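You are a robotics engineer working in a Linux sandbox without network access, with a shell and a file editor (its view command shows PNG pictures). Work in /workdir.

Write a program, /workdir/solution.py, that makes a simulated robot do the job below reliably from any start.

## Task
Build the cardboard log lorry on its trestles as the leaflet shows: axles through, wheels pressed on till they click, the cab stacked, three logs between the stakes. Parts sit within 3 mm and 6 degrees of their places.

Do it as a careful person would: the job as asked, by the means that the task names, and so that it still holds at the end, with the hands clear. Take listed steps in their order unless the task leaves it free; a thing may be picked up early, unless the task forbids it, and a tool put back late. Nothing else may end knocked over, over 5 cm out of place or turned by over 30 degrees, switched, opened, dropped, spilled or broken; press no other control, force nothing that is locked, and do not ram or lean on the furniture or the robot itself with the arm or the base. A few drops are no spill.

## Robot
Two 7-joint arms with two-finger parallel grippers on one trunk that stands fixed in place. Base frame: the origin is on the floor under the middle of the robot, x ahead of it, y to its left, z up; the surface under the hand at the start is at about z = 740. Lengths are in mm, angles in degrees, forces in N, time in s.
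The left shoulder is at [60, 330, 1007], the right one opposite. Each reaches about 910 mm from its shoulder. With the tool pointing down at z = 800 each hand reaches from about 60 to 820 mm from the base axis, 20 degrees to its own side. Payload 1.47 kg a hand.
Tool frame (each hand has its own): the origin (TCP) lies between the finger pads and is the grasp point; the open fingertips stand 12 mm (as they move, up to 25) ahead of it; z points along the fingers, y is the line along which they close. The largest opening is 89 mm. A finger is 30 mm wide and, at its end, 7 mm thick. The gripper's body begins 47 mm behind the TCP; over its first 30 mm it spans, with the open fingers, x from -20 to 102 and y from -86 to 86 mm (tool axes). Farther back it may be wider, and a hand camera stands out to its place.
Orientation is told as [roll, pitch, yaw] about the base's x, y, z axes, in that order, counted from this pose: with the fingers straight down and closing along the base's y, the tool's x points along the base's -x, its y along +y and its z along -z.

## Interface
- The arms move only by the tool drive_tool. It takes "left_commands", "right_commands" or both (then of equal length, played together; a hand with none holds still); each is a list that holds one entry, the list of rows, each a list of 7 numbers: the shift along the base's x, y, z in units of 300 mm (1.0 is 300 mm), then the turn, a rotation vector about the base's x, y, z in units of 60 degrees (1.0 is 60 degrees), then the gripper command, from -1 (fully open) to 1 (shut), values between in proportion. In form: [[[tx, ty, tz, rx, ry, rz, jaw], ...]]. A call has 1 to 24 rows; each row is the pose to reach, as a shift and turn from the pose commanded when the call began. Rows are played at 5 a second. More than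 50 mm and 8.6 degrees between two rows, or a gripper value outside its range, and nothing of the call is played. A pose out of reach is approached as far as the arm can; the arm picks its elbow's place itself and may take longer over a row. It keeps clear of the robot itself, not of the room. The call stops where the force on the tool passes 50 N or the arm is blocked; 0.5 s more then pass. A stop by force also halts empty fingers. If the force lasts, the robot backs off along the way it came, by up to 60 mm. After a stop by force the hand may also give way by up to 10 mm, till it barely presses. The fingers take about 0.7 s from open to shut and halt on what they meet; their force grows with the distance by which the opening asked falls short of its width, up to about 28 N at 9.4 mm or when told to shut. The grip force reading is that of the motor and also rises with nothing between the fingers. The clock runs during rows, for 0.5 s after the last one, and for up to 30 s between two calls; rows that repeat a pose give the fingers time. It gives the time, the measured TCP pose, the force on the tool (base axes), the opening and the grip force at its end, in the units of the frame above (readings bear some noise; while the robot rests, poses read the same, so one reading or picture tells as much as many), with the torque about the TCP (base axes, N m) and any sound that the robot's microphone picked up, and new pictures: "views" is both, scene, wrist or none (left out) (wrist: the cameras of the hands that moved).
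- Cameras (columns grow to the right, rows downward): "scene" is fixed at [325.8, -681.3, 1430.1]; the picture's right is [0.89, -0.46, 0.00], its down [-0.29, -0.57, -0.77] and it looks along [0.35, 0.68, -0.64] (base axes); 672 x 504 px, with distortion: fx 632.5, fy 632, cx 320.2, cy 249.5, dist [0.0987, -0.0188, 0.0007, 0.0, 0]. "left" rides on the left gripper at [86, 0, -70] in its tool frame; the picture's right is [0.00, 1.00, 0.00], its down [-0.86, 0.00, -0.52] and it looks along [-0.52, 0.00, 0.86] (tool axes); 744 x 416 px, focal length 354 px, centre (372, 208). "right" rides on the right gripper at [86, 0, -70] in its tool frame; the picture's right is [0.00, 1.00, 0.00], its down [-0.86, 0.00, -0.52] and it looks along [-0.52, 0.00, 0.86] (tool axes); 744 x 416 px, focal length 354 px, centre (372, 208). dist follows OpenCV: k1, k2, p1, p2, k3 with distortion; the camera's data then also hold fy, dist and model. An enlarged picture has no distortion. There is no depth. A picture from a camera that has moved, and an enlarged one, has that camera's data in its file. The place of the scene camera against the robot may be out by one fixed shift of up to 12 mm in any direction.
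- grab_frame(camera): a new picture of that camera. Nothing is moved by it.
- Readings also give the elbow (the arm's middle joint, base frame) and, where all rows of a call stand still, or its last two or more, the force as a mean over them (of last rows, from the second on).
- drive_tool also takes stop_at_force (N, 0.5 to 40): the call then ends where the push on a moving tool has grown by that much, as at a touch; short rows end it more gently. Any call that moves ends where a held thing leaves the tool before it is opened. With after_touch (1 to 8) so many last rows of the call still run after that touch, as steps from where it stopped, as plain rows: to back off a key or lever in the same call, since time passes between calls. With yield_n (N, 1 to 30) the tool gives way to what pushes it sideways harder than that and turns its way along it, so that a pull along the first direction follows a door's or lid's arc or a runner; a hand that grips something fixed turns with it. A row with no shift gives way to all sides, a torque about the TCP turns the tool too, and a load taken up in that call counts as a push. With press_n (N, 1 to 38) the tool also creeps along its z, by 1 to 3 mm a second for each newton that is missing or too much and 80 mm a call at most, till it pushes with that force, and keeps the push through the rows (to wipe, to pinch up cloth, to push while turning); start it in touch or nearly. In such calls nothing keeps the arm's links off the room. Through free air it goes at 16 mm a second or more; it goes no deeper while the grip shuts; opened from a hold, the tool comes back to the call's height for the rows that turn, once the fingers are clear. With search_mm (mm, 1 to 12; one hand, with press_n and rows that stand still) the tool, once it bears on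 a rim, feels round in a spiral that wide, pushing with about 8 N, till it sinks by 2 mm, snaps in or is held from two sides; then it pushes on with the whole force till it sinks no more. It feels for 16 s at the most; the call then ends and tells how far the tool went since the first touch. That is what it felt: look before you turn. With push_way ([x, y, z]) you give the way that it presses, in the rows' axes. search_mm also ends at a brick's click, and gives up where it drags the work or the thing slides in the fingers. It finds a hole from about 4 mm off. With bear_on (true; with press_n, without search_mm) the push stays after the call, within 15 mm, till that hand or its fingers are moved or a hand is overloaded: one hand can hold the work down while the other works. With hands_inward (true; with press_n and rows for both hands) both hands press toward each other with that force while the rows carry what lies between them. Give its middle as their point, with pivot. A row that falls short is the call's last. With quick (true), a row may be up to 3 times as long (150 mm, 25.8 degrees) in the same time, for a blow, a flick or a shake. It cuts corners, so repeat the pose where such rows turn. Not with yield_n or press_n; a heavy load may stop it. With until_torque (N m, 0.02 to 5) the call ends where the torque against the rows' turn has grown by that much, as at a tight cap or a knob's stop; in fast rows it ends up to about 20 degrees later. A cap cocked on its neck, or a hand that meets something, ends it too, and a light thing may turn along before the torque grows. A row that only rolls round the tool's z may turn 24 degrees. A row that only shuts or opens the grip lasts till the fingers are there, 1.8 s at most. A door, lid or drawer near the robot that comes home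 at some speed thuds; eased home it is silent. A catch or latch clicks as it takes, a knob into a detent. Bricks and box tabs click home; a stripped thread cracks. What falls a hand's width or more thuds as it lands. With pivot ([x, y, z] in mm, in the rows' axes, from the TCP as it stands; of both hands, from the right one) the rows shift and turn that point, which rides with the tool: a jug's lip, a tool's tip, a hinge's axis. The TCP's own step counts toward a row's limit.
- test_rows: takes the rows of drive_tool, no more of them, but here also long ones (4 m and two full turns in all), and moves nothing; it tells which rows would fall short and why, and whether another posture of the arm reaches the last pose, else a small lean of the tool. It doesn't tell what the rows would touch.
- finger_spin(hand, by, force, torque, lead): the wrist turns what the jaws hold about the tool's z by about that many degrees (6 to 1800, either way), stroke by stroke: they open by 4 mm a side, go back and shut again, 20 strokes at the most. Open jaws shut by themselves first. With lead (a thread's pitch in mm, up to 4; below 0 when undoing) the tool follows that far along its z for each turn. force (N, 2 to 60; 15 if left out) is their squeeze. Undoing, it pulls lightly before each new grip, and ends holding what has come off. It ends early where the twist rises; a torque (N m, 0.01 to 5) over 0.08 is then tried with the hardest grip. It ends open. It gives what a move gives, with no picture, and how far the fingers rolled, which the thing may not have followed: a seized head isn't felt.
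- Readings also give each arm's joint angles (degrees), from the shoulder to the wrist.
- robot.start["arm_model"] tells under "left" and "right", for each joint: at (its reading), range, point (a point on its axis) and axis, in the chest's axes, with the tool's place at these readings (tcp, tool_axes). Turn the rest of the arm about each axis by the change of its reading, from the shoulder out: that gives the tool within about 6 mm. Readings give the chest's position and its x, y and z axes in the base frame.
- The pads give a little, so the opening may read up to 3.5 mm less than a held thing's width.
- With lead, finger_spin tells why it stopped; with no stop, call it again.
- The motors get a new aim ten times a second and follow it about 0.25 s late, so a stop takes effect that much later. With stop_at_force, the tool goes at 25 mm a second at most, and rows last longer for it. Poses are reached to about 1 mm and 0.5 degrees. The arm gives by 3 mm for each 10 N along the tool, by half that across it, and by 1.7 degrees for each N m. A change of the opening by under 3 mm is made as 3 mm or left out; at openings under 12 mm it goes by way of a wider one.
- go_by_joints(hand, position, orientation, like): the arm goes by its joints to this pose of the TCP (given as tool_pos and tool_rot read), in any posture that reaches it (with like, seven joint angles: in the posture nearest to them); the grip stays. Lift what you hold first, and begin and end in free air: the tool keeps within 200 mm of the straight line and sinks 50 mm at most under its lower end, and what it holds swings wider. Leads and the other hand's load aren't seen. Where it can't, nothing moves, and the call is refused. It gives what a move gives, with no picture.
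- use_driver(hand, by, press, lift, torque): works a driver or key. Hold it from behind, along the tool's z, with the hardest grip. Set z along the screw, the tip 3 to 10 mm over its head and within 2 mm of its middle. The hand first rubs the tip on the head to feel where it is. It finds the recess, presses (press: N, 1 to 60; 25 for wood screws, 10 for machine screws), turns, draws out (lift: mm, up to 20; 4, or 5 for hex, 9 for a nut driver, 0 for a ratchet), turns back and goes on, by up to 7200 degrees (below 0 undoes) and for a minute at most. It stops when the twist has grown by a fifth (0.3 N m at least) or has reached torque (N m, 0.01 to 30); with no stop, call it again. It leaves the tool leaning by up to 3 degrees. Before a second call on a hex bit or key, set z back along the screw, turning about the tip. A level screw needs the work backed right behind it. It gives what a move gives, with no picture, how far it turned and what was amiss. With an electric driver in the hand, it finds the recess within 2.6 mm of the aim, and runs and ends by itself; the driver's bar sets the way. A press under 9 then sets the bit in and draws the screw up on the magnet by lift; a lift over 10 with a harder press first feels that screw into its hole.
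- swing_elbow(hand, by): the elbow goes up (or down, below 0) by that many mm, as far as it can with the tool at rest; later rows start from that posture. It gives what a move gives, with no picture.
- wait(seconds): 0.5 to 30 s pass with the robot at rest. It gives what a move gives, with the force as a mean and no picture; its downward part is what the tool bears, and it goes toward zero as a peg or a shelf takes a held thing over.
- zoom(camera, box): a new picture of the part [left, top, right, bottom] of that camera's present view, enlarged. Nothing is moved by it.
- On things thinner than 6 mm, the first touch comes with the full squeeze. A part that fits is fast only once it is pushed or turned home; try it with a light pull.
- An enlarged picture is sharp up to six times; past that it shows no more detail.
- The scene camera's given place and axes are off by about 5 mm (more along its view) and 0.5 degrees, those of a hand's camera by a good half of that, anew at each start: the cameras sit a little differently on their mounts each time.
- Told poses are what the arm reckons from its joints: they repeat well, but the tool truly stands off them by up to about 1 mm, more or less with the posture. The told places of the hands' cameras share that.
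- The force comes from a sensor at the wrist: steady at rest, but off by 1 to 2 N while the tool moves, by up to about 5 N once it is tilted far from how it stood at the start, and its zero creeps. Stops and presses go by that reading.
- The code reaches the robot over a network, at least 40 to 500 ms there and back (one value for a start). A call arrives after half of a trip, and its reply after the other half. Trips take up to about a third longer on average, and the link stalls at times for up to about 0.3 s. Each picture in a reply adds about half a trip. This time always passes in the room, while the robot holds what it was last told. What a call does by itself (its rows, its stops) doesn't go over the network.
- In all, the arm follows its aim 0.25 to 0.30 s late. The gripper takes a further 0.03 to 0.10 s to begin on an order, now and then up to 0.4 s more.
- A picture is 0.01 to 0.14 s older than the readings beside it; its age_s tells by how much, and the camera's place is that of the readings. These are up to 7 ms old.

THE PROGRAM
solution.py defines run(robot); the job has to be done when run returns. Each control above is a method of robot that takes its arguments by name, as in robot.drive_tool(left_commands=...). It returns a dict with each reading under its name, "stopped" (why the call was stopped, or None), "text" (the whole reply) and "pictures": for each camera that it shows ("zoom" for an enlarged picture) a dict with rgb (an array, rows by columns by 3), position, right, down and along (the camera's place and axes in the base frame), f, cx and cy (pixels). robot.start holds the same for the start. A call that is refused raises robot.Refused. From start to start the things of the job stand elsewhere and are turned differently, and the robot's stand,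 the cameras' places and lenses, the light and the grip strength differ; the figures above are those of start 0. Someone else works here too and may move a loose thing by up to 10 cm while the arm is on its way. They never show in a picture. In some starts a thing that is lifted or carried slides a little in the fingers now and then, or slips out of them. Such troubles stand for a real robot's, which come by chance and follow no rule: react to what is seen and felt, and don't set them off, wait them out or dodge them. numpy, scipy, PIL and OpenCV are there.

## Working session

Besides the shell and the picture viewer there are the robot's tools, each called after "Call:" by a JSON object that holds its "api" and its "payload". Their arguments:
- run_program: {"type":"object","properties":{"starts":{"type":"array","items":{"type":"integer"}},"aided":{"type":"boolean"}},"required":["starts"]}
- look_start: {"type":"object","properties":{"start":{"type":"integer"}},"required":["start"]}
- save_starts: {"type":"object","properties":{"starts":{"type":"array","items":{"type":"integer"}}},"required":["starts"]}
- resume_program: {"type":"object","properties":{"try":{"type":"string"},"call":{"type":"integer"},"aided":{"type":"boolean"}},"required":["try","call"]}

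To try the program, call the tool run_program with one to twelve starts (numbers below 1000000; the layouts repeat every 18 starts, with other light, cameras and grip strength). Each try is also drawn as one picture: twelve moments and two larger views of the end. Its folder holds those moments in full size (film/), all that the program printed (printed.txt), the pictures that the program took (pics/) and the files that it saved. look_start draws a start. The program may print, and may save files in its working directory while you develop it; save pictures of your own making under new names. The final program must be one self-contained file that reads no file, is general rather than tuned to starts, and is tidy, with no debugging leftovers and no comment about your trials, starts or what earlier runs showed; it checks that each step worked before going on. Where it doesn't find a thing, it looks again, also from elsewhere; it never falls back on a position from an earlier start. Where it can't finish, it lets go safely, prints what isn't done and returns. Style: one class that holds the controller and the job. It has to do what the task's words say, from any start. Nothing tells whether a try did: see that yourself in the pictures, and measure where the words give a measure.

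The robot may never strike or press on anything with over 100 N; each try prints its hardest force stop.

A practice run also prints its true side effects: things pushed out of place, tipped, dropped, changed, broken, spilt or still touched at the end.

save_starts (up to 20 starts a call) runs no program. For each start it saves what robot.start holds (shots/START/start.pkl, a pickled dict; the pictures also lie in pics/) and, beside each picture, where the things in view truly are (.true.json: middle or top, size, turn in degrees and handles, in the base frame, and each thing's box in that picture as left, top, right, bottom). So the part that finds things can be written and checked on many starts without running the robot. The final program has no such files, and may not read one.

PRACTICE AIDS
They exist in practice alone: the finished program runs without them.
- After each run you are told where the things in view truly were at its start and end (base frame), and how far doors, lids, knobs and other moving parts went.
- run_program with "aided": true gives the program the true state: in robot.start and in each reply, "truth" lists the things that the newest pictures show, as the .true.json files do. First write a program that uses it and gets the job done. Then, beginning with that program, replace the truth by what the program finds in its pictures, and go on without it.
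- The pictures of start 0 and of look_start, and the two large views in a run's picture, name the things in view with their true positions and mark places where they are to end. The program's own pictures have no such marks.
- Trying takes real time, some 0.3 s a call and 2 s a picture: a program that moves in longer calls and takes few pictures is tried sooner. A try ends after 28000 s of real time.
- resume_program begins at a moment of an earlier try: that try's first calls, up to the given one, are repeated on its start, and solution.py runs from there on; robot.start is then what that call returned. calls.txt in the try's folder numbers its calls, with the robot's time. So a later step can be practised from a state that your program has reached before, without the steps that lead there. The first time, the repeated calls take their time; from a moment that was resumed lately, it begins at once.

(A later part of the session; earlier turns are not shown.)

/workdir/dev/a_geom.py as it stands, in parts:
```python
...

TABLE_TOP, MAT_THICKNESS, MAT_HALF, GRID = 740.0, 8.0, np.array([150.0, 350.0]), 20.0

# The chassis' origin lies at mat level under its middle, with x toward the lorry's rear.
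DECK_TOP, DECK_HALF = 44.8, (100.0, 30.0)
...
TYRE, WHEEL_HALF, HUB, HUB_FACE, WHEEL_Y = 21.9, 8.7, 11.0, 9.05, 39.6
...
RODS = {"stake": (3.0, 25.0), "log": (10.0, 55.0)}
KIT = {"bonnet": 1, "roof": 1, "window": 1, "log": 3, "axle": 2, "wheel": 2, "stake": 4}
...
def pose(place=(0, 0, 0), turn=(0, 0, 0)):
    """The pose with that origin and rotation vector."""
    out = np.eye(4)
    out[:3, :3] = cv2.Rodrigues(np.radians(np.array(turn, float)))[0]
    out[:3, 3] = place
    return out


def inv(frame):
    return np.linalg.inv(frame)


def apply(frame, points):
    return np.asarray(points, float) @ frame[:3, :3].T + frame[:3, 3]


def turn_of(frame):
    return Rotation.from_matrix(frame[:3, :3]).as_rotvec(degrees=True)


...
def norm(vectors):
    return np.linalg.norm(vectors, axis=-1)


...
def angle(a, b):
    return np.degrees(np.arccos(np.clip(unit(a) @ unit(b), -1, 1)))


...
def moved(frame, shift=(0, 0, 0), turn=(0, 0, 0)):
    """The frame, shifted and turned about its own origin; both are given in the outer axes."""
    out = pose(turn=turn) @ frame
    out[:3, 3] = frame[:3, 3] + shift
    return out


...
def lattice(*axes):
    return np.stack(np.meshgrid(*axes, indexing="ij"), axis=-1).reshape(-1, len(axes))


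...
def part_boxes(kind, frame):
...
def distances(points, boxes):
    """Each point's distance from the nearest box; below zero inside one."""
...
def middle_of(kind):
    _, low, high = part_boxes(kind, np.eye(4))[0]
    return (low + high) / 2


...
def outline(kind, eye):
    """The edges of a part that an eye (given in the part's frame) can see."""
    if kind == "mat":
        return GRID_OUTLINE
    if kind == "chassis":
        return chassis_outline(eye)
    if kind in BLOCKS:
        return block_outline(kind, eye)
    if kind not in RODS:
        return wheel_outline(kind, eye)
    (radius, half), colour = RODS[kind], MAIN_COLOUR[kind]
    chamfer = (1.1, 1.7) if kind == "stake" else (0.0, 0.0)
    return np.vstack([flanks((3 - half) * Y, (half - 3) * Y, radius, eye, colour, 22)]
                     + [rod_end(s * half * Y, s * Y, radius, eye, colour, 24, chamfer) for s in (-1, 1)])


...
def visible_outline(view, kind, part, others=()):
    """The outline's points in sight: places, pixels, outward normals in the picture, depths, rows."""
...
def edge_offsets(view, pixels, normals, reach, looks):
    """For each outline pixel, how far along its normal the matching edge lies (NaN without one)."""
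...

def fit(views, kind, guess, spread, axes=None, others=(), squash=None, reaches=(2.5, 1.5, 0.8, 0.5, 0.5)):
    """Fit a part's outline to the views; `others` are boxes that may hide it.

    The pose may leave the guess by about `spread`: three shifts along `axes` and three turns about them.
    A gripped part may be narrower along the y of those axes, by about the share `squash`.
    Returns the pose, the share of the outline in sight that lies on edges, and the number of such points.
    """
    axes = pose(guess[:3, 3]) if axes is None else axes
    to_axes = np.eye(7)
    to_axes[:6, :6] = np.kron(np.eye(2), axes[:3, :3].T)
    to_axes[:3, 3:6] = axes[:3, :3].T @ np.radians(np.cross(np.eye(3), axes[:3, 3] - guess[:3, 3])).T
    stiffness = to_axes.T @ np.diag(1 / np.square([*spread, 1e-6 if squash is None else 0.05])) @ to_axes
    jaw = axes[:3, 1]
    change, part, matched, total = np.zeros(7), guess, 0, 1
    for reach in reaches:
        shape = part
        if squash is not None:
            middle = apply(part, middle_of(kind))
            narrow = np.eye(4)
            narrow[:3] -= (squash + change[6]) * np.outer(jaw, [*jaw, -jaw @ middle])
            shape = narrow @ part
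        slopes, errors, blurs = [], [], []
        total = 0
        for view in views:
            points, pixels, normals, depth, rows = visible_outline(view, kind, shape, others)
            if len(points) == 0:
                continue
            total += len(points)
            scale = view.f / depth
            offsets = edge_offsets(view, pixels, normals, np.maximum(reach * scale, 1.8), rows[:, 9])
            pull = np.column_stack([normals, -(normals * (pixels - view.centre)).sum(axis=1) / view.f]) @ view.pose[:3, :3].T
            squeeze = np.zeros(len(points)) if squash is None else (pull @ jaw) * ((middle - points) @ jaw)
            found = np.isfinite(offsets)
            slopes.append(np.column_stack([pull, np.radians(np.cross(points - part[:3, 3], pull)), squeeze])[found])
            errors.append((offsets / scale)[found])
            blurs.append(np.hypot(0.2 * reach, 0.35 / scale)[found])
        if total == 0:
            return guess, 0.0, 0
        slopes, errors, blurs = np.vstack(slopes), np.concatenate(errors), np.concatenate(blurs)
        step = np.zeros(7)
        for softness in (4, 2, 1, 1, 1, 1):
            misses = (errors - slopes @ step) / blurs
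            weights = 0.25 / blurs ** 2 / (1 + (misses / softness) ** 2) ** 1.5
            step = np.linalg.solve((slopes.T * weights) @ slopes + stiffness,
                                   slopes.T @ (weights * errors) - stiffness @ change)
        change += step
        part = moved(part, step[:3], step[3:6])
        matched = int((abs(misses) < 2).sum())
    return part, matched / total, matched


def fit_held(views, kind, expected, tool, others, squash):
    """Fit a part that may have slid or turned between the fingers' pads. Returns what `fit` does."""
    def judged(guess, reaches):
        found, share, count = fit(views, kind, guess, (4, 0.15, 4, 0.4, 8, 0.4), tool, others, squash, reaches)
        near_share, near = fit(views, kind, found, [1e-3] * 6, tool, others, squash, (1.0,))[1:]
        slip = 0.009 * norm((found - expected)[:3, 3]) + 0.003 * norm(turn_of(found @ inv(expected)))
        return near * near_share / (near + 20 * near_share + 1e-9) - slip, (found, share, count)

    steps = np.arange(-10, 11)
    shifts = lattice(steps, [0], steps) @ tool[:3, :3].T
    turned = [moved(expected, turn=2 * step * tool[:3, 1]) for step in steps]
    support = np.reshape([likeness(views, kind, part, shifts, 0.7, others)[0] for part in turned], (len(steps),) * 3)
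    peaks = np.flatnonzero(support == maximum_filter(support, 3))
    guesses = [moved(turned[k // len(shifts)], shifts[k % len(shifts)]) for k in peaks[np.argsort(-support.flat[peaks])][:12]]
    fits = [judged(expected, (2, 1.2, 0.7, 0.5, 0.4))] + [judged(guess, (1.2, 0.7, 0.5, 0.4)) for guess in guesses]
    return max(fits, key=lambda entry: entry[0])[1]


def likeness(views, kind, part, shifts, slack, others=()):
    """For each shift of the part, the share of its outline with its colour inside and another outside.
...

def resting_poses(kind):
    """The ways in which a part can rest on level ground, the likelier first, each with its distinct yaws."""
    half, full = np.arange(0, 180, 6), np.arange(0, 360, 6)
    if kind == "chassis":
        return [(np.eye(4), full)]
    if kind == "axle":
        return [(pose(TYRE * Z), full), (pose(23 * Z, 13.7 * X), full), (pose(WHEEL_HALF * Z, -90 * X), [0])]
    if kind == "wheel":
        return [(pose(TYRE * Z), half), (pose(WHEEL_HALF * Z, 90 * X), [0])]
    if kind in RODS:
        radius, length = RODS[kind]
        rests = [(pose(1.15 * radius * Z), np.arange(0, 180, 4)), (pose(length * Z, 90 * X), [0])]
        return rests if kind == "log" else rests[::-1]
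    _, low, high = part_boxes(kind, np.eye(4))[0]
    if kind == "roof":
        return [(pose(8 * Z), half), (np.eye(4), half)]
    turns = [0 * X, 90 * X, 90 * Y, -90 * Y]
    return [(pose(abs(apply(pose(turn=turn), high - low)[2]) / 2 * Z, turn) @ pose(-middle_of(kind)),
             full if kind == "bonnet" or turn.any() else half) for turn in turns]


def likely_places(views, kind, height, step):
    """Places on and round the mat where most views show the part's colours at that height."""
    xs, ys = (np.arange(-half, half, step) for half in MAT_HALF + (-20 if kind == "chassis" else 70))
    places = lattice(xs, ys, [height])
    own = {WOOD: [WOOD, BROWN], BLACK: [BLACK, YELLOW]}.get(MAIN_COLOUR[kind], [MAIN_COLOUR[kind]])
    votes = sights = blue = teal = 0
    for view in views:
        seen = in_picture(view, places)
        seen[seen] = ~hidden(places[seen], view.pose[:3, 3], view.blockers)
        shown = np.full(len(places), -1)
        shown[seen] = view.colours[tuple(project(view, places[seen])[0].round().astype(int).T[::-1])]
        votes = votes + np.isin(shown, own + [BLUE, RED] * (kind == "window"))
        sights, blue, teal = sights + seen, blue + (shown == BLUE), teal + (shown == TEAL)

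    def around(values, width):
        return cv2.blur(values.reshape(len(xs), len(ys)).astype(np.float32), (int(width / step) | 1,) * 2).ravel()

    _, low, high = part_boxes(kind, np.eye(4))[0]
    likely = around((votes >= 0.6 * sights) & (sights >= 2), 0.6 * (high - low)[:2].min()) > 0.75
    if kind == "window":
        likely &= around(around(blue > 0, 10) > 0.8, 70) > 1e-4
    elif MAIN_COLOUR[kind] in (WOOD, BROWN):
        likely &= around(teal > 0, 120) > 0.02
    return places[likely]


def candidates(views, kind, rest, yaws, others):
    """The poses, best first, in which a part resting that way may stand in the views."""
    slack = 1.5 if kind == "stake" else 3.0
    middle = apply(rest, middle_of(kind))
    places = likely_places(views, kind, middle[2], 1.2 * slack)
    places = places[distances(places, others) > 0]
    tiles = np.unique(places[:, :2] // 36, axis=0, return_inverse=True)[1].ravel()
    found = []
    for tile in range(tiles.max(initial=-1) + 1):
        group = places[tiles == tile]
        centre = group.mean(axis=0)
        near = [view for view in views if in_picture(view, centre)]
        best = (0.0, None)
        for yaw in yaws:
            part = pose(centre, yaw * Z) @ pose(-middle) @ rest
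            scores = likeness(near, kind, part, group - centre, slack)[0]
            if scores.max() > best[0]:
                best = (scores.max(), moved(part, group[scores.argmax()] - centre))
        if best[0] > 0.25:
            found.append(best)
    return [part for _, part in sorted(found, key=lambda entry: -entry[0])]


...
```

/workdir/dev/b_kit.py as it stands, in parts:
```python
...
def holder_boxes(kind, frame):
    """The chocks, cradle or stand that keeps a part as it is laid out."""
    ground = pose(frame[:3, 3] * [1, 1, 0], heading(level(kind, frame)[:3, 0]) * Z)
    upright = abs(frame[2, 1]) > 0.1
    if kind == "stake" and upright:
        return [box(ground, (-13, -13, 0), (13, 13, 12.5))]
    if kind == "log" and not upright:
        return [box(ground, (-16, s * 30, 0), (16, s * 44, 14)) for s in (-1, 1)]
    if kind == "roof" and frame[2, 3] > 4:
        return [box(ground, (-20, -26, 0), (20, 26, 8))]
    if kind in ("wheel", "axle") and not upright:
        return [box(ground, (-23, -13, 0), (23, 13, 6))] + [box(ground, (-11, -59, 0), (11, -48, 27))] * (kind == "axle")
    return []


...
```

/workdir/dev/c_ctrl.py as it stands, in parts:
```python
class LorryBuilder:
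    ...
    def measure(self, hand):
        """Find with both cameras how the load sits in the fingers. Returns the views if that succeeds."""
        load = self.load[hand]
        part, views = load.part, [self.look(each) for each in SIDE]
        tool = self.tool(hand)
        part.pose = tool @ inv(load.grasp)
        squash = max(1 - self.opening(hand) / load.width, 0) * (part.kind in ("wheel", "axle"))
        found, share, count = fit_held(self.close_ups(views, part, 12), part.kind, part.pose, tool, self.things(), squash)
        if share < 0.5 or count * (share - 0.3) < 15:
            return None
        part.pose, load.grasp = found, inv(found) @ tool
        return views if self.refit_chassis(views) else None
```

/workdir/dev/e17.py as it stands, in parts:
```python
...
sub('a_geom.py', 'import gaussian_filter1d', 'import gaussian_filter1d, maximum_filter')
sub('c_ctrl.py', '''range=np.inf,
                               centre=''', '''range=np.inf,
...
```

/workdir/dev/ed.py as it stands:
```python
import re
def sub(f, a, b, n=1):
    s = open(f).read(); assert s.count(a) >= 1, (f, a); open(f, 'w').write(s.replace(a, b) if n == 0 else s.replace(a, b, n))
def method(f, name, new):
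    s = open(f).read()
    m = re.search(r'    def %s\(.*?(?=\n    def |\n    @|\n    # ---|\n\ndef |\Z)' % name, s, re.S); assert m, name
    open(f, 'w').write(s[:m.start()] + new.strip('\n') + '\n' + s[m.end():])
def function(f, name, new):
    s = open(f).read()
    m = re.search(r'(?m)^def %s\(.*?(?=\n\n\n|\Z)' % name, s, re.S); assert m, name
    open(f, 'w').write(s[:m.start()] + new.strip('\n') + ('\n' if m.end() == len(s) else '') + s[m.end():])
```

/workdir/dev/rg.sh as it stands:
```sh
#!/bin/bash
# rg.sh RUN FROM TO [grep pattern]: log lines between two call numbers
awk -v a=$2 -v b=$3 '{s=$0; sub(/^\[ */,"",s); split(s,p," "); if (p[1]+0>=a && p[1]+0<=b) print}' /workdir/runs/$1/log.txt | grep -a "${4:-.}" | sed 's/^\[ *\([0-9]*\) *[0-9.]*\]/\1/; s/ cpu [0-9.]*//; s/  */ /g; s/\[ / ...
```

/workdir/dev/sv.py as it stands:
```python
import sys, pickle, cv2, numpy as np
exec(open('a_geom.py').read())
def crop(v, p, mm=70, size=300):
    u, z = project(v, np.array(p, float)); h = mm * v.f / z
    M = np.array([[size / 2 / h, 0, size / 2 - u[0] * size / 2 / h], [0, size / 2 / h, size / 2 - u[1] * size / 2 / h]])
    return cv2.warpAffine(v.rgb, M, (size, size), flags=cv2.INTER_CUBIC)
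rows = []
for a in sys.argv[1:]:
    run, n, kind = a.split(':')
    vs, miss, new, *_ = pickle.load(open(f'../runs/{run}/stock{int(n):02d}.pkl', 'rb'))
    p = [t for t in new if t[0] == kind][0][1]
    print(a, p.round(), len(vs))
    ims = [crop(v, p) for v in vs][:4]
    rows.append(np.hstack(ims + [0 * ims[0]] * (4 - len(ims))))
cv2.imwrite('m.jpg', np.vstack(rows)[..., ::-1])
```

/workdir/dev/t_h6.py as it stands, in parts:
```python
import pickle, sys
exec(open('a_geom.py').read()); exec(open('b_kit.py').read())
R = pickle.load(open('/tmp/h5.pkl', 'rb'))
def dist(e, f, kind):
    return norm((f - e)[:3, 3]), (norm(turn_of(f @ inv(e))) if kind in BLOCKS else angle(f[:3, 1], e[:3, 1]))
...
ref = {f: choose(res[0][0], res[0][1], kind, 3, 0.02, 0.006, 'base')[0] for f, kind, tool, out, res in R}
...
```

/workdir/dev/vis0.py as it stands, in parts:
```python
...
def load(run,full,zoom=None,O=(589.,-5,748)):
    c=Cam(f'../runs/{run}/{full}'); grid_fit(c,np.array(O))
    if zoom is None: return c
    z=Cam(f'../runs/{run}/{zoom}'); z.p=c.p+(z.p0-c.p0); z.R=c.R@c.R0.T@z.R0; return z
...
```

View /workdir/dev/m.jpg

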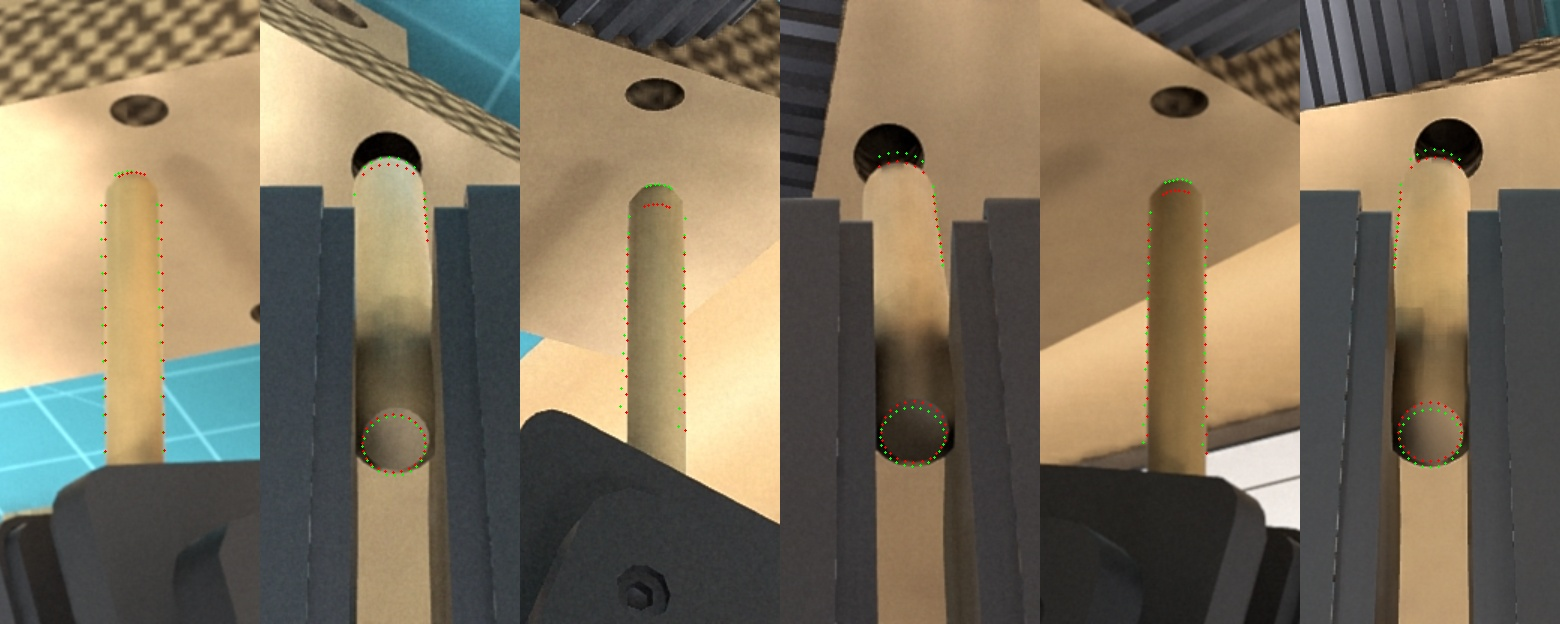

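```bash
cd /workdir/dev && cat > e19.py <<'EOF'
from ed import *
sub('a_geom.py', 'chamfer = (1.1, 1.7) if kind == "stake"', 'chamfer = (0.9, 1.7) if kind == "stake"')
function('a_geom.py', 'fit', '''
def fit(views, kind, guess, spread, axes=None, others=(), squash=None, reaches=(2.5, 1.5, 0.8, 0.5, 0.5)):
    """Fit a part's outline to the views; `others` are boxes that may hide it.

    The pose may leave the guess by about `spread`: three shifts along `axes` and three turns about them.
    A gripped part may be narrower along the y of those axes, by about the share `squash`, and the cameras
    of the two arms may disagree a little on its place.
    Returns the pose, the share of the outline in sight that lies on edges, and the number of such points.
    """
    axes = pose(guess[:3, 3]) if axes is None else axes
    to_axes = np.eye(7 + 3 * len(views))
    to_axes[:6, :6] = np.kron(np.eye(2), axes[:3, :3].T)
    to_axes[:3, 3:6] = axes[:3, :3].T @ np.radians(np.cross(np.eye(3), axes[:3, 3] - guess[:3, 3])).T
    play = np.array([0.05] + [0.25] * 3 * len(views)) * (1e-4 if squash is None else 1)
    stiffness = to_axes.T @ np.diag(1 / np.square([*spread, *play])) @ to_axes
    jaw = axes[:3, 1]
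    change, part, matched, total = np.zeros(len(to_axes)), guess, 0, 1
    for reach in reaches:
        middle, narrow = apply(part, middle_of(kind)), np.eye(4)
        narrow[:3] -= ((squash or 0) + change[6]) * np.outer(jaw, [*jaw, -jaw @ middle])
        slopes, errors, blurs = [], [], []
        total = 0
        for view, own, shift in zip(views, np.eye(len(views)), change[7:].reshape(-1, 3)):
            points, pixels, normals, depth, rows = visible_outline(view, kind, pose(shift) @ narrow @ part, others)
            if len(points) == 0:
                continue
            total += len(points)
            scale = view.f / depth
            offsets = edge_offsets(view, pixels, normals, np.maximum(reach * scale, 1.8), rows[:, 9])
            pull = np.column_stack([normals, -(normals * (pixels - view.centre)).sum(axis=1) / view.f]) @ view.pose[:3, :3].T
            turning, squeeze = np.radians(np.cross(points - part[:3, 3], pull)), (pull @ jaw) * ((middle - points) @ jaw)
            found = np.isfinite(offsets)
            slopes.append(np.column_stack([pull, turning, squeeze, np.kron(own, pull)])[found])
            errors.append((offsets / scale)[found])
            blurs.append(np.hypot(0.2 * reach, 0.35 / scale)[found])
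        if total == 0:
            return guess, 0.0, 0
        slopes, errors, blurs = np.vstack(slopes), np.concatenate(errors), np.concatenate(blurs)
        step = np.zeros(len(change))
        for softness in (4, 2, 1, 1, 1, 1):
            misses = (errors - slopes @ step) / blurs
            weights = 0.25 / blurs ** 2 / (1 + (misses / softness) ** 2) ** 1.5
            step = np.linalg.solve((slopes.T * weights) @ slopes + stiffness,
                                   slopes.T @ (weights * errors) - stiffness @ change)
        change += step
        part = moved(part, step[:3], step[3:6])
        matched = int((abs(misses) < 2).sum())
    return part, matched / total, matched
''')
function('a_geom.py', 'fit_held', '''
def fit_held(views, kind, expected, tool, others, squash):
    """Fit a part that may have slid or turned between the fingers' pads. Returns what `fit` does."""
    def merit(result):
        found, share, count = result
        slip = 0.009 * norm((found - expected)[:3, 3]) + 0.003 * norm(turn_of(found @ inv(expected)))
        return count / (count / max(share, 0.01) + 20) - slip

    steps = np.arange(-10, 11)
    shifts = lattice(steps, [0], steps) @ tool[:3, :3].T
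    turned = [moved(expected, turn=2 * step * tool[:3, 1]) for step in steps]
    support = np.reshape([likeness(views, kind, part, shifts, 0.7, others)[0] for part in turned], (len(steps),) * 3)
    peaks = np.flatnonzero(support == maximum_filter(support, 3))
    guesses = [moved(turned[k // len(shifts)], shifts[k % len(shifts)]) for k in peaks[np.argsort(-support.flat[peaks])][:12]]
    return max((fit(views, kind, guess, (4, 0.15, 4, 0.4, 8, 0.4), tool, others, squash, (2, 1.2, 0.7, 0.5, 0.4))
                for guess in [expected] + guesses), key=merit)
''')
EOF
python e19.py && cat > t_h8.py <<'EOF'
import pickle, glob, sys, os, time
os.environ['OMP_NUM_THREADS'] = '1'
from multiprocessing import Pool
exec(open('t_h6.py').read().split("for f, kind, tool, out, res in R:\n    d = dist(out")[0])
cv2.setNumThreads(1)
np.set_printoptions(precision=1, suppress=True)
def one(i):
    f, kind, tool, out, res = R[i]
    vs, kind, exp, tool, oth, sq, out = pickle.load(open(f, 'rb'))
    for v in vs:
        v.rgb = v.rgb.astype(np.float32); v.colours = None
        bl = list(v.blockers)
        for i in (0, 1, 3, 4, 6, 7, 9, 10):
            fr, lo, hi = bl[i]; lo, hi = lo.copy(), hi.copy()
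            if hi[1] + lo[1] > 0: lo[1] -= 0.5
            else: hi[1] += 0.5
            bl[i] = (fr, lo, hi)
        v.blockers = bl
    lines = []; a = tool[:3, :3].T
    for k, (e, _) in enumerate(res):
        c = fit_held(vs, kind, e, tool, oth, sq)
        if k == 0: first = c; r = ref[f]
        else: r = first[0]
        d = dist(c[0], r, kind)
        if d[0] > 2 or d[1] > 3 or (k == 0 and (d[0] > 1 or c[1] < .55 or c[2] * (c[1] - .3) < 15)):
            lines.append(f"{f[8:-4]} {kind} {k} slip {a @ (r - e)[:3, 3]} {(a @ turn_of(r @ inv(e)))[1]:.0f} err {a @ (c[0] - r)[:3, 3]} {d[1]:.0f} q {c[1]:.2f} n {c[2]}")
    return lines, kind, first[1], first[2]
out = Pool(2).map(one, [i for i in range(len(R)) if len(sys.argv) < 2 or R[i][1] in sys.argv])
for o in out:
    for l in o[0]: print(l)
for k in KIT:
    v = [o[2:] for o in out if o[1] == k]
    if v: print(k, len(v), np.round(np.mean(v, 0), 2).tolist(), np.round(np.min(v, 0), 2).tolist())
EOF
time python t_h8.py
```

```text
022_start19/held049 stake 1 slip [ 0.8 -0.   8.3] 14 err [ 7.  -0.1 -7.1] 1 q 0.66 n 37
022_start19/held054 stake 2 slip [-2.8 -0.1 -5. ] -9 err [-0.   0.1  3.2] 1 q 0.67 n 58
022_start26/held051 stake 2 slip [-12.2  -0.    1.9] -13 err [ 7.2  0.2 -4.2] 6 q 0.55 n 43
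022_start27/held051 stake 1 slip [-3.9 -0.1 -5.1] 8 err [-0.   0.1  3.4] 1 q 0.66 n 55
022_start35/held050 stake 1 slip [-2.6  0.1  5.4] -12 err [-2.4  0.  -5.6] 17 q 0.73 n 24
024_start10/held082 stake 1 slip [10.3 -0.3  5.9] 10 err [0.2 0.3 1.2] 4 q 0.74 n 59
024_start10/held082 stake 2 slip [-6.6 -0.3  1.4] -15 err [ 1.2  0.3 -1.6] 1 q 0.78 n 58
bonnet 8 [0.9, 216.88] [0.87, 179.0]
roof 8 [0.98, 168.25] [0.95, 140.0]
window 9 [0.88, 157.22] [0.85, 131.0]
log 46 [0.9, 85.63] [0.76, 57.0]
axle 23 [0.84, 217.52] [0.78, 202.0]
wheel 22 [0.73, 99.27] [0.62, 86.0]
stake 30 [0.92, 69.03] [0.84, 47.0]
real	1m24.532s
user	2m45.153s
sys	0m0.595s
```

```bash
cd /workdir/dev && cat > e20.py <<'EOF'
from ed import *
sub('c_ctrl.py', 'if share < 0.5 or count * (share - 0.3) < 15:', 'if share < (0.5 if part.kind == "wheel" else 0.68) or count < 35:')
function('a_geom.py', 'resting_poses', '''
def resting_poses(kind):
    """The ways in which a part can rest on level ground, the likelier first, each with its distinct yaws."""
    half, full = np.arange(0, 180, 6), np.arange(0, 360, 6)
    if kind == "chassis":
        return [(np.eye(4), full)]
    if kind == "axle":
        return [(pose(TYRE * Z), full), (pose(23 * Z, 13.7 * X), full), (pose(WHEEL_HALF * Z, -90 * X), [0])]
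    if kind == "wheel":
        return [(pose(TYRE * Z), half), (pose(WHEEL_HALF * Z, 90 * X), [0])]
    if kind in RODS:
        radius, length = RODS[kind]
        rests = [(pose(1.15 * radius * Z), np.arange(0, 180, 4)), (pose(length * Z, 90 * X), [0])]
        return rests if kind == "log" else rests[::-1]
    _, low, high = part_boxes(kind, np.eye(4))[0]
    if kind == "roof":
        return [(pose(8 * Z), half), (np.eye(4), half), (pose(22 * Z, 90 * Y), half), (pose(28 * Z, 90 * X), half)]
    turns = [0 * X, 90 * X, 90 * Y, -90 * Y]
    return [(pose(abs(apply(pose(turn=turn), high - low)[2]) / 2 * Z, turn) @ pose(-middle_of(kind)),
             full if kind == "bonnet" or turn.any() else half) for turn in turns]


def perching_poses(kind):
    """Like `resting_poses`, for a part that has fallen on other things and lies on them or leans against them."""
    heights = (STAND_TOP, DECK_TOP) if kind == "stake" else (STAND_TOP, 24, 35, DECK_TOP)
    level = [(moved(rest, height * Z), yaws) for height in heights for rest, yaws in resting_poses(kind)[:2]]
    if kind not in RODS:
        return level
    radius, length = RODS[kind]
    return [(pose((radius + length * np.sin(np.radians(tilt))) * Z, tilt * X), np.arange(0, 360, 6)) for tilt in (18, 35)] + level
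''')
sub('a_geom.py', '''MAT_HALF, GRID = 740.0, 8.0, np.array([150.0, 350.0]), 20.0''', '''MAT_HALF, GRID = 740.0, 8.0, np.array([150.0, 350.0]), 20.0
STAND_TOP = 12.5''')
sub('b_kit.py', '(13, 13, 12.5)', '(13, 13, STAND_TOP)')
sub('a_geom.py', '''def candidates(views, kind, rest, yaws, others):
    """The poses, best first, in which a part resting that way may stand in the views."""''',
'''def candidates(views, kind, rest, yaws, others, supports):
    """The poses, best first, in which a part resting that way may stand in the views; on `supports` if given."""''')
sub('a_geom.py', '''    places = places[distances(places, others) > 0]
''', '''    places = places[distances(places, others) > 0]
    if supports:
        places = places[distances(places, supports) < 28]
''')
sub('a_geom.py', '''    if kind == "window":
        likely &=''', '''    if kind == "window":
        likely &=''')
EOF
python e20.py && cat > t_f2.py <<'EOF'
import pickle, glob, sys, os, time
os.environ['OMP_NUM_THREADS'] = '1'
from multiprocessing import Pool
exec(open('a_geom.py').read()); exec(open('b_kit.py').read())
cv2.setNumThreads(1)
def one(a):
    run, n, kind = a.split(':')
    vs, miss, new, chassis, parts, holders, world = pickle.load(open(f'../runs/024_start{run}/stock{int(n):02d}.pkl', 'rb'))
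    for v in vs: v.rgb = v.rgb.astype(np.float32)
    others = [s for p in [chassis] + parts for s in part_boxes(p.kind, p.pose)]
    truth = [t for t in new if t[0] == kind]
    out = []; t0 = time.time()
    for i, ((rest, yaws), sup) in enumerate([(r, None) for r in resting_poses(kind)] + [(r, others + holders) for r in perching_poses(kind)]):
        for guess in candidates(vs, kind, rest, yaws, others, sup)[:4]:
            part, share, count = fit(vs, kind, guess, (8, 8, 6, 8, 8, 8), others=others, reaches=(6, 4, 3, 2, 1.2, 0.8))
            score, points = likeness(vs, kind, part, np.zeros((1, 3)), 1.5, others)
            mid = apply(part, middle_of(kind) - 39 * Y * (kind == 'axle'))
            err = min([norm(mid - t[1]) for t in truth] + [999])
            out.append((i, score[0], share, points, err, mid, part))
    return a, out, time.time() - t0
cases = sys.argv[1:]
res = Pool(2).map(one, cases, 1)
pickle.dump(res, open('/tmp/f2.pkl', 'wb'))
for a, out, t in res:
    f = lambda o: 'r%d L%.2f q%.2f n%d' % o[:4]
    good = sorted([o for o in out if o[4] < 3.5], key=lambda o: -o[1] * o[2]); bad = sorted([o for o in out if o[4] >= 3.5 and o[3] > 60], key=lambda o: -o[1] * o[2])
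    print(a, '%.0fs' % t, 'TRUE', [f(o) for o in good[:1]], 'FALSE', [f(o) + ' e%.0f' % o[4] for o in bad[:2]])
EOF
time python t_f2.py 7:8:stake 7:13:stake 10:15:stake 10:19:stake 10:20:stake 10:22:stake 9:12:stake 3:17:stake 3:4:bonnet 3:10:roof 3:1:axle 7:3:axle 3:3:wheel 3:4:wheel 7:7:roof 7:18:log 7:21:log 3:8:window 9:9:roof 10:14:roof
```

```text
7:8:stake 57s TRUE ['r2 L0.89 q0.78 n200'] FALSE ['r1 L0.74 q0.65 n94 e427', 'r1 L0.78 q0.56 n200 e5']
7:13:stake 41s TRUE [] FALSE ['r6 L0.77 q0.64 n84 e161', 'r6 L0.86 q0.53 n122 e356']
10:15:stake 55s TRUE ['r2 L0.94 q0.80 n226'] FALSE ['r0 L0.80 q0.80 n174 e59', 'r0 L0.88 q0.55 n116 e187']
10:19:stake 18s TRUE [] FALSE ['r5 L0.93 q0.67 n136 e147', 'r2 L0.84 q0.71 n114 e131']
10:20:stake 45s TRUE ['r7 L0.88 q0.57 n152'] FALSE ['r2 L0.94 q0.76 n236 e131', 'r2 L0.77 q0.58 n240 e136']
10:22:stake 48s TRUE ['r2 L0.96 q0.78 n250'] FALSE ['r5 L0.94 q0.51 n150 e145', 'r2 L0.73 q0.53 n250 e7']
9:12:stake 60s TRUE ['r2 L0.96 q0.80 n172'] FALSE ['r4 L0.90 q0.86 n90 e86', 'r0 L0.68 q0.80 n128 e51']
3:17:stake 75s TRUE ['r1 L0.88 q0.77 n174'] FALSE ['r0 L0.84 q0.64 n72 e74', 'r0 L0.81 q0.60 n170 e44']
3:4:bonnet 14s TRUE ['r6 L0.98 q0.98 n470'] FALSE ['r6 L0.48 q0.43 n486 e9', 'r6 L0.52 q0.39 n468 e22']
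3:10:roof 14s TRUE ['r8 L1.00 q0.86 n340'] FALSE ['r2 L0.41 q0.51 n272 e378', 'r2 L0.46 q0.36 n300 e368']
3:1:axle 13s TRUE ['r1 L0.80 q0.80 n584'] FALSE ['r0 L0.54 q0.43 n266 e127', 'r6 L0.31 q0.26 n468 e122']
7:3:axle 6s TRUE ['r2 L0.60 q0.54 n712'] FALSE ['r2 L0.47 q0.32 n712 e7', 'r6 L0.22 q0.31 n278 e213']
3:3:wheel 4s TRUE ['r3 L0.93 q0.86 n392'] FALSE ['r1 L0.38 q0.34 n392 e7', 'r3 L0.35 q0.36 n392 e13']
3:4:wheel 3s TRUE [] FALSE ['r0 L0.19 q0.17 n156 e999']
7:7:roof 15s TRUE ['r0 L1.00 q0.90 n198'] FALSE ['r4 L0.67 q0.54 n192 e11', 'r7 L0.66 q0.46 n178 e27']
7:18:log 2s TRUE ['r0 L0.82 q0.99 n198'] FALSE ['r0 L0.61 q0.60 n192 e24', 'r0 L0.56 q0.60 n200 e16']
7:21:log 4s TRUE ['r0 L0.45 q0.67 n156'] FALSE ['r8 L0.77 q0.57 n68 e312', 'r4 L0.63 q0.48 n132 e19']
3:8:window 14s TRUE ['r0 L0.89 q0.93 n502'] FALSE ['r0 L0.46 q0.46 n502 e9', 'r0 L0.41 q0.33 n502 e10']
9:9:roof 14s TRUE [] FALSE ['r1 L0.50 q0.40 n180 e317', 'r1 L0.43 q0.37 n180 e317']
10:14:roof 18s TRUE ['r5 L1.00 q0.76 n246'] FALSE ['r3 L0.73 q0.38 n176 e352', 'r4 L0.69 q0.39 n206 e23']
real	4m27.583s
user	8m31.780s
sys	0m5.535s
```

```bash
cd /workdir/dev && cat > t_f3.py <<'EOF'
import pickle, sys
exec(open('sv.py').read().split('rows = []')[0])
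res = pickle.load(open('/tmp/f2.pkl', 'rb'))
rows = []
for a, out, t in res:
    run, n, kind = a.split(':')
    vs, miss, new, chassis, parts, *_ = pickle.load(open(f'../runs/024_start{run}/stock{int(n):02d}.pkl', 'rb'))
    sc = lambda o: o[1] * o[2] * o[3] / (o[3] + 40)
    for o in sorted([o for o in out if o[4] > 10 and sc(o) > 0.38], key=lambda o: -sc(o))[:2]:
        print(a, 'r%d %.2f n%d' % (o[0], sc(o), o[3]), o[5].round(), 'tilt %.0f' % angle(o[6][:3, 1], Z))
        ims = []
        for v in vs:
            im = SimpleNamespace(**v.__dict__); im.rgb = v.rgb.copy()
            for u in visible_outline(v, kind, o[6])[1]: im.rgb[int(u[1]), int(u[0])] = (255, 0, 255)
            ims.append(crop(im, o[5], 45, 170))
        rows.append(np.hstack(ims + [0 * ims[0]] * (4 - len(ims))))
rows += [0 * rows[0]] * (len(rows) % 2)
cv2.imwrite('m.jpg', np.vstack([np.hstack(rows[k:k + 2]) for k in range(0, len(rows), 2)])[..., ::-1])
EOF
python t_f3.py
```

```text
10:15:stake r0 0.52 n174 [ -52. -169.   25.] tilt 0
10:15:stake r5 0.38 n162 [-41. 291.  18.] tilt 93
10:19:stake r5 0.48 n136 [ 59. 139.  22.] tilt 90
10:19:stake r2 0.44 n114 [ -27. -118.   12.] tilt 68
10:20:stake r2 0.61 n236 [ -27. -118.   11.] tilt 71
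10:20:stake r2 0.38 n240 [ -36. -120.   14.] tilt 73
9:12:stake r4 0.53 n90 [ -97. -170.   37.] tilt 6
9:12:stake r0 0.42 n128 [ -52. -169.   25.] tilt 2
3:17:stake r0 0.39 n170 [ -48. -126.   25.] tilt 3
```

View /workdir/dev/m.jpg

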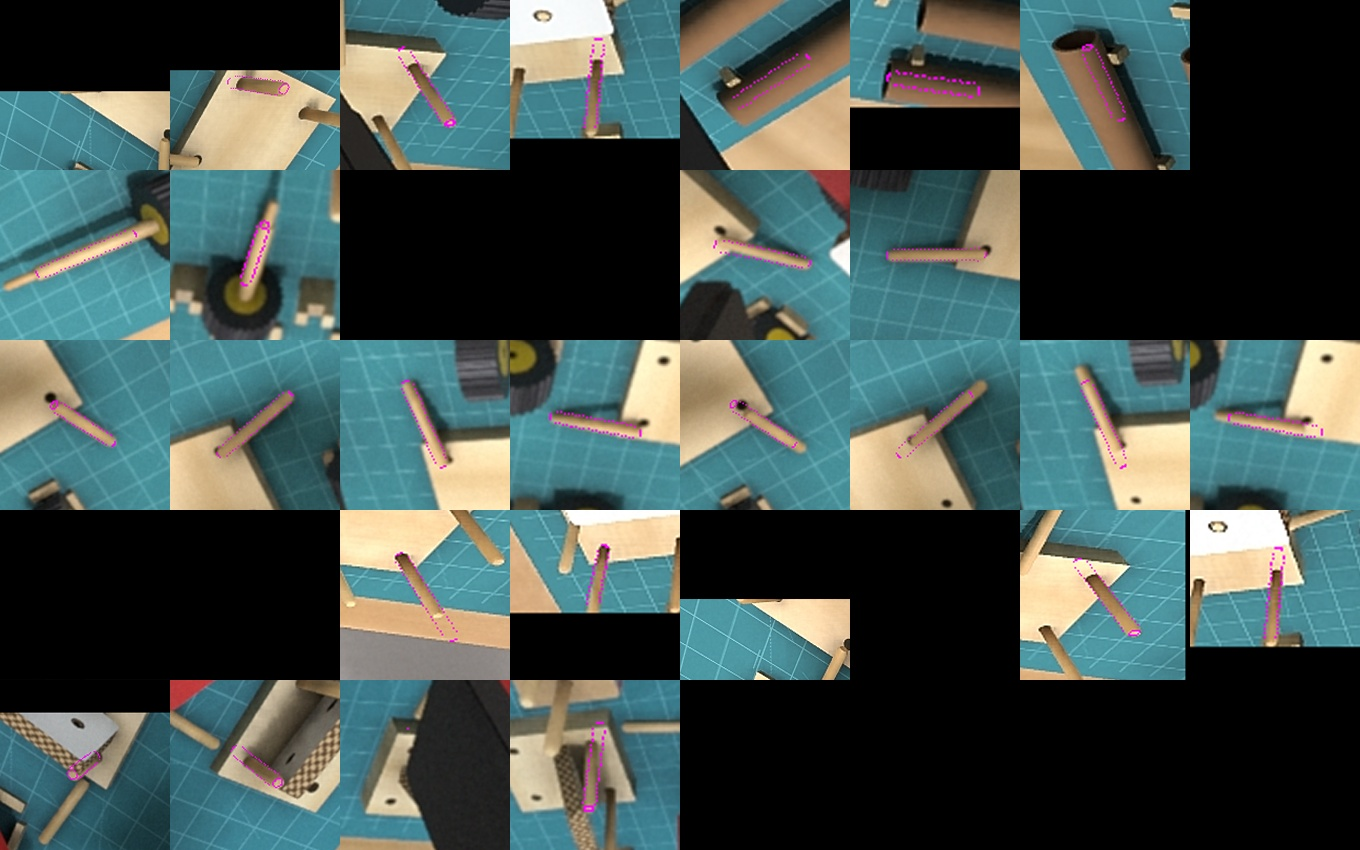

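```bash
cd /workdir/dev && W=175 ./rg.sh 024_start10 745 752 | tail -16; W=175 ./rg.sh 024_start10 690 804 "FSTOP\|stopped\|heard" | cut -c1-175 | head; cat t_plan.py
```

```text
745 pick stake[-28.4 -119.6 9.4] plan(right 126.8 w6 room -2.4 pick y-162 l34 put y120 l45)
746 >R12 [-42.21 -134.3 81.33] y-163 l33 err [-0.7 0.71 -0.17] F [0.2 -0. 0.6] w 29.6 g 0.0 j 7 18 27 -42 
748 fit#93 stake at [-27.69 -119. 9.46] d [0.73 0.59 0.09] r [0. -0.05 -2.36] q 0.43 n 25
748 forget stake[-28.4 -119.6 9.4]
748 = pick False
748 FAILED the stake 3 could not be fitted
748 ==== INSTALL stake 4
748 pick stake[27.2 -22.1 25.3] plan(right 177.4 w6 room -5.7 pick y-101 l45 put y-100 l45)
749 >R13 [25.21 -48.26 90.95] y-102 l44 err [-0.37 0.27 -0.36] F [-0. -0.4 0.8] w 29.6 g 0.1 j -1 36 27 -99 
751 fit#94 stake at [27.35 -20.53 25.3] d [0.13 1.61 0.] r [-0.02 -0. 0.04] q 0.42 n 5
751 forget stake[27.2 -22.1 25.3]
751 = pick False
751 search stake [27.22 -22.14 25.3]
751 look_round right [27.22 -22.14]
751 park left
752 >L24 [-88.58 303.01 199.39] y87 l0 err [-0.45 0.46 -0.03] F [-0.9 -0.5 0.4] w 88.8 g 0.1 j 20 -5 -22 -94 
import sys,time
src=''.join(open(f).read() for f in ('a_geom.py','b_kit.py','c_ctrl.py','d_job.py')); exec(src); exec(open('data.py').read())
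def one(s):
    st=pickle.load(open(f'/workdir/shots/{s}/start.pkl','rb'))
    b=LorryBuilder(SimpleNamespace(start=st))
    T=truth(s); ch=[t for t in T if t['name']=='lorry chassis'][0]['centre']
    b.world=dict.fromkeys(SIDE,pose((ch[0]-25,ch[1],748)))
    for h in SIDE: b.mount[h]=inv(b.told(h))@b.told_camera(st['pictures'][h])
    for k,P in true_parts(T):
        if k=='chassis': b.chassis=SimpleNamespace(kind=k,pose=P,state='fitted')
        else:
            if k=='wheel': P=P@HALF_TURN
            b.parts.append(SimpleNamespace(kind=k,pose=P,home=P,state='loose',way_out=None)); b.holders+=holder_boxes(k,P)
    out=f'{s} {ch[0]-25:.0f},{ch[1]:.0f}:'
    for seat in b.seats:
        try:
            for _ in range(3):
                part,plan=b.choose(seat)
                h=b.in_the_way(part,seat,plan)
                if not h: break
                h.pose=b.free_spot(h,b.hand_at(h.pose)); out+=' ~'+h.kind[0]
        except RuntimeError as e:
            out+=' !!'+seat.name; part=(b.loose(seat.kind) or [None])[0]; plan=None
        if plan:
            hand=plan.hand; way=b.way_of(seat)
            b.load[hand]=SimpleNamespace(part=part,grasp=plan.grasp,width=plan.width,force=1,opening=plan.width); part.state='held'
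            tool,ready=b.way_in(hand,seat); short=0 if tool is None else round(seat.mouth+12-norm((ready-tool)[:3,3]),1)
            post=None
            if tool is not None:
                ready=moved(tool,(seat.mouth+12-short)*way)
                near,peg=b.tool(OTHER[hand]),np.zeros((0,3))
                if seat.kind=='wheel':
                    axle=seat.axle.part; near,peg=pusher(axle.pose),apply(axle.pose,[(0,k-AXLE_TIP,3.5) for k in (0,8)])
                post=b.vantage(OTHER[hand],part.kind,ready@inv(plan.grasp),[ready,tool],near,peg,[])
            out+=f' {seat.name[0]}{seat.name[-1]}:{plan.cost:.0f}/l{norm(yaw_and_lean(plan.put)[1]):.0f}/s{short}'+('' if tool is not None else '!NOREL')+('' if post is not None else '!NOPOST')
            if seat.kind in('axle','wheel') and not b.reaches(hand,pusher(b.seat_pose(seat))): out+='!PUSH'
            b.load[hand]=None
        if part: seat.part=part; part.state='fitted'; part.pose=b.seat_pose(seat)
    return out
if __name__=='__main__':
    from multiprocessing import Pool
    with Pool(6) as p:
        for o in p.map(one,[int(a) for a in sys.argv[1:]] or range(18)): print(o)
```

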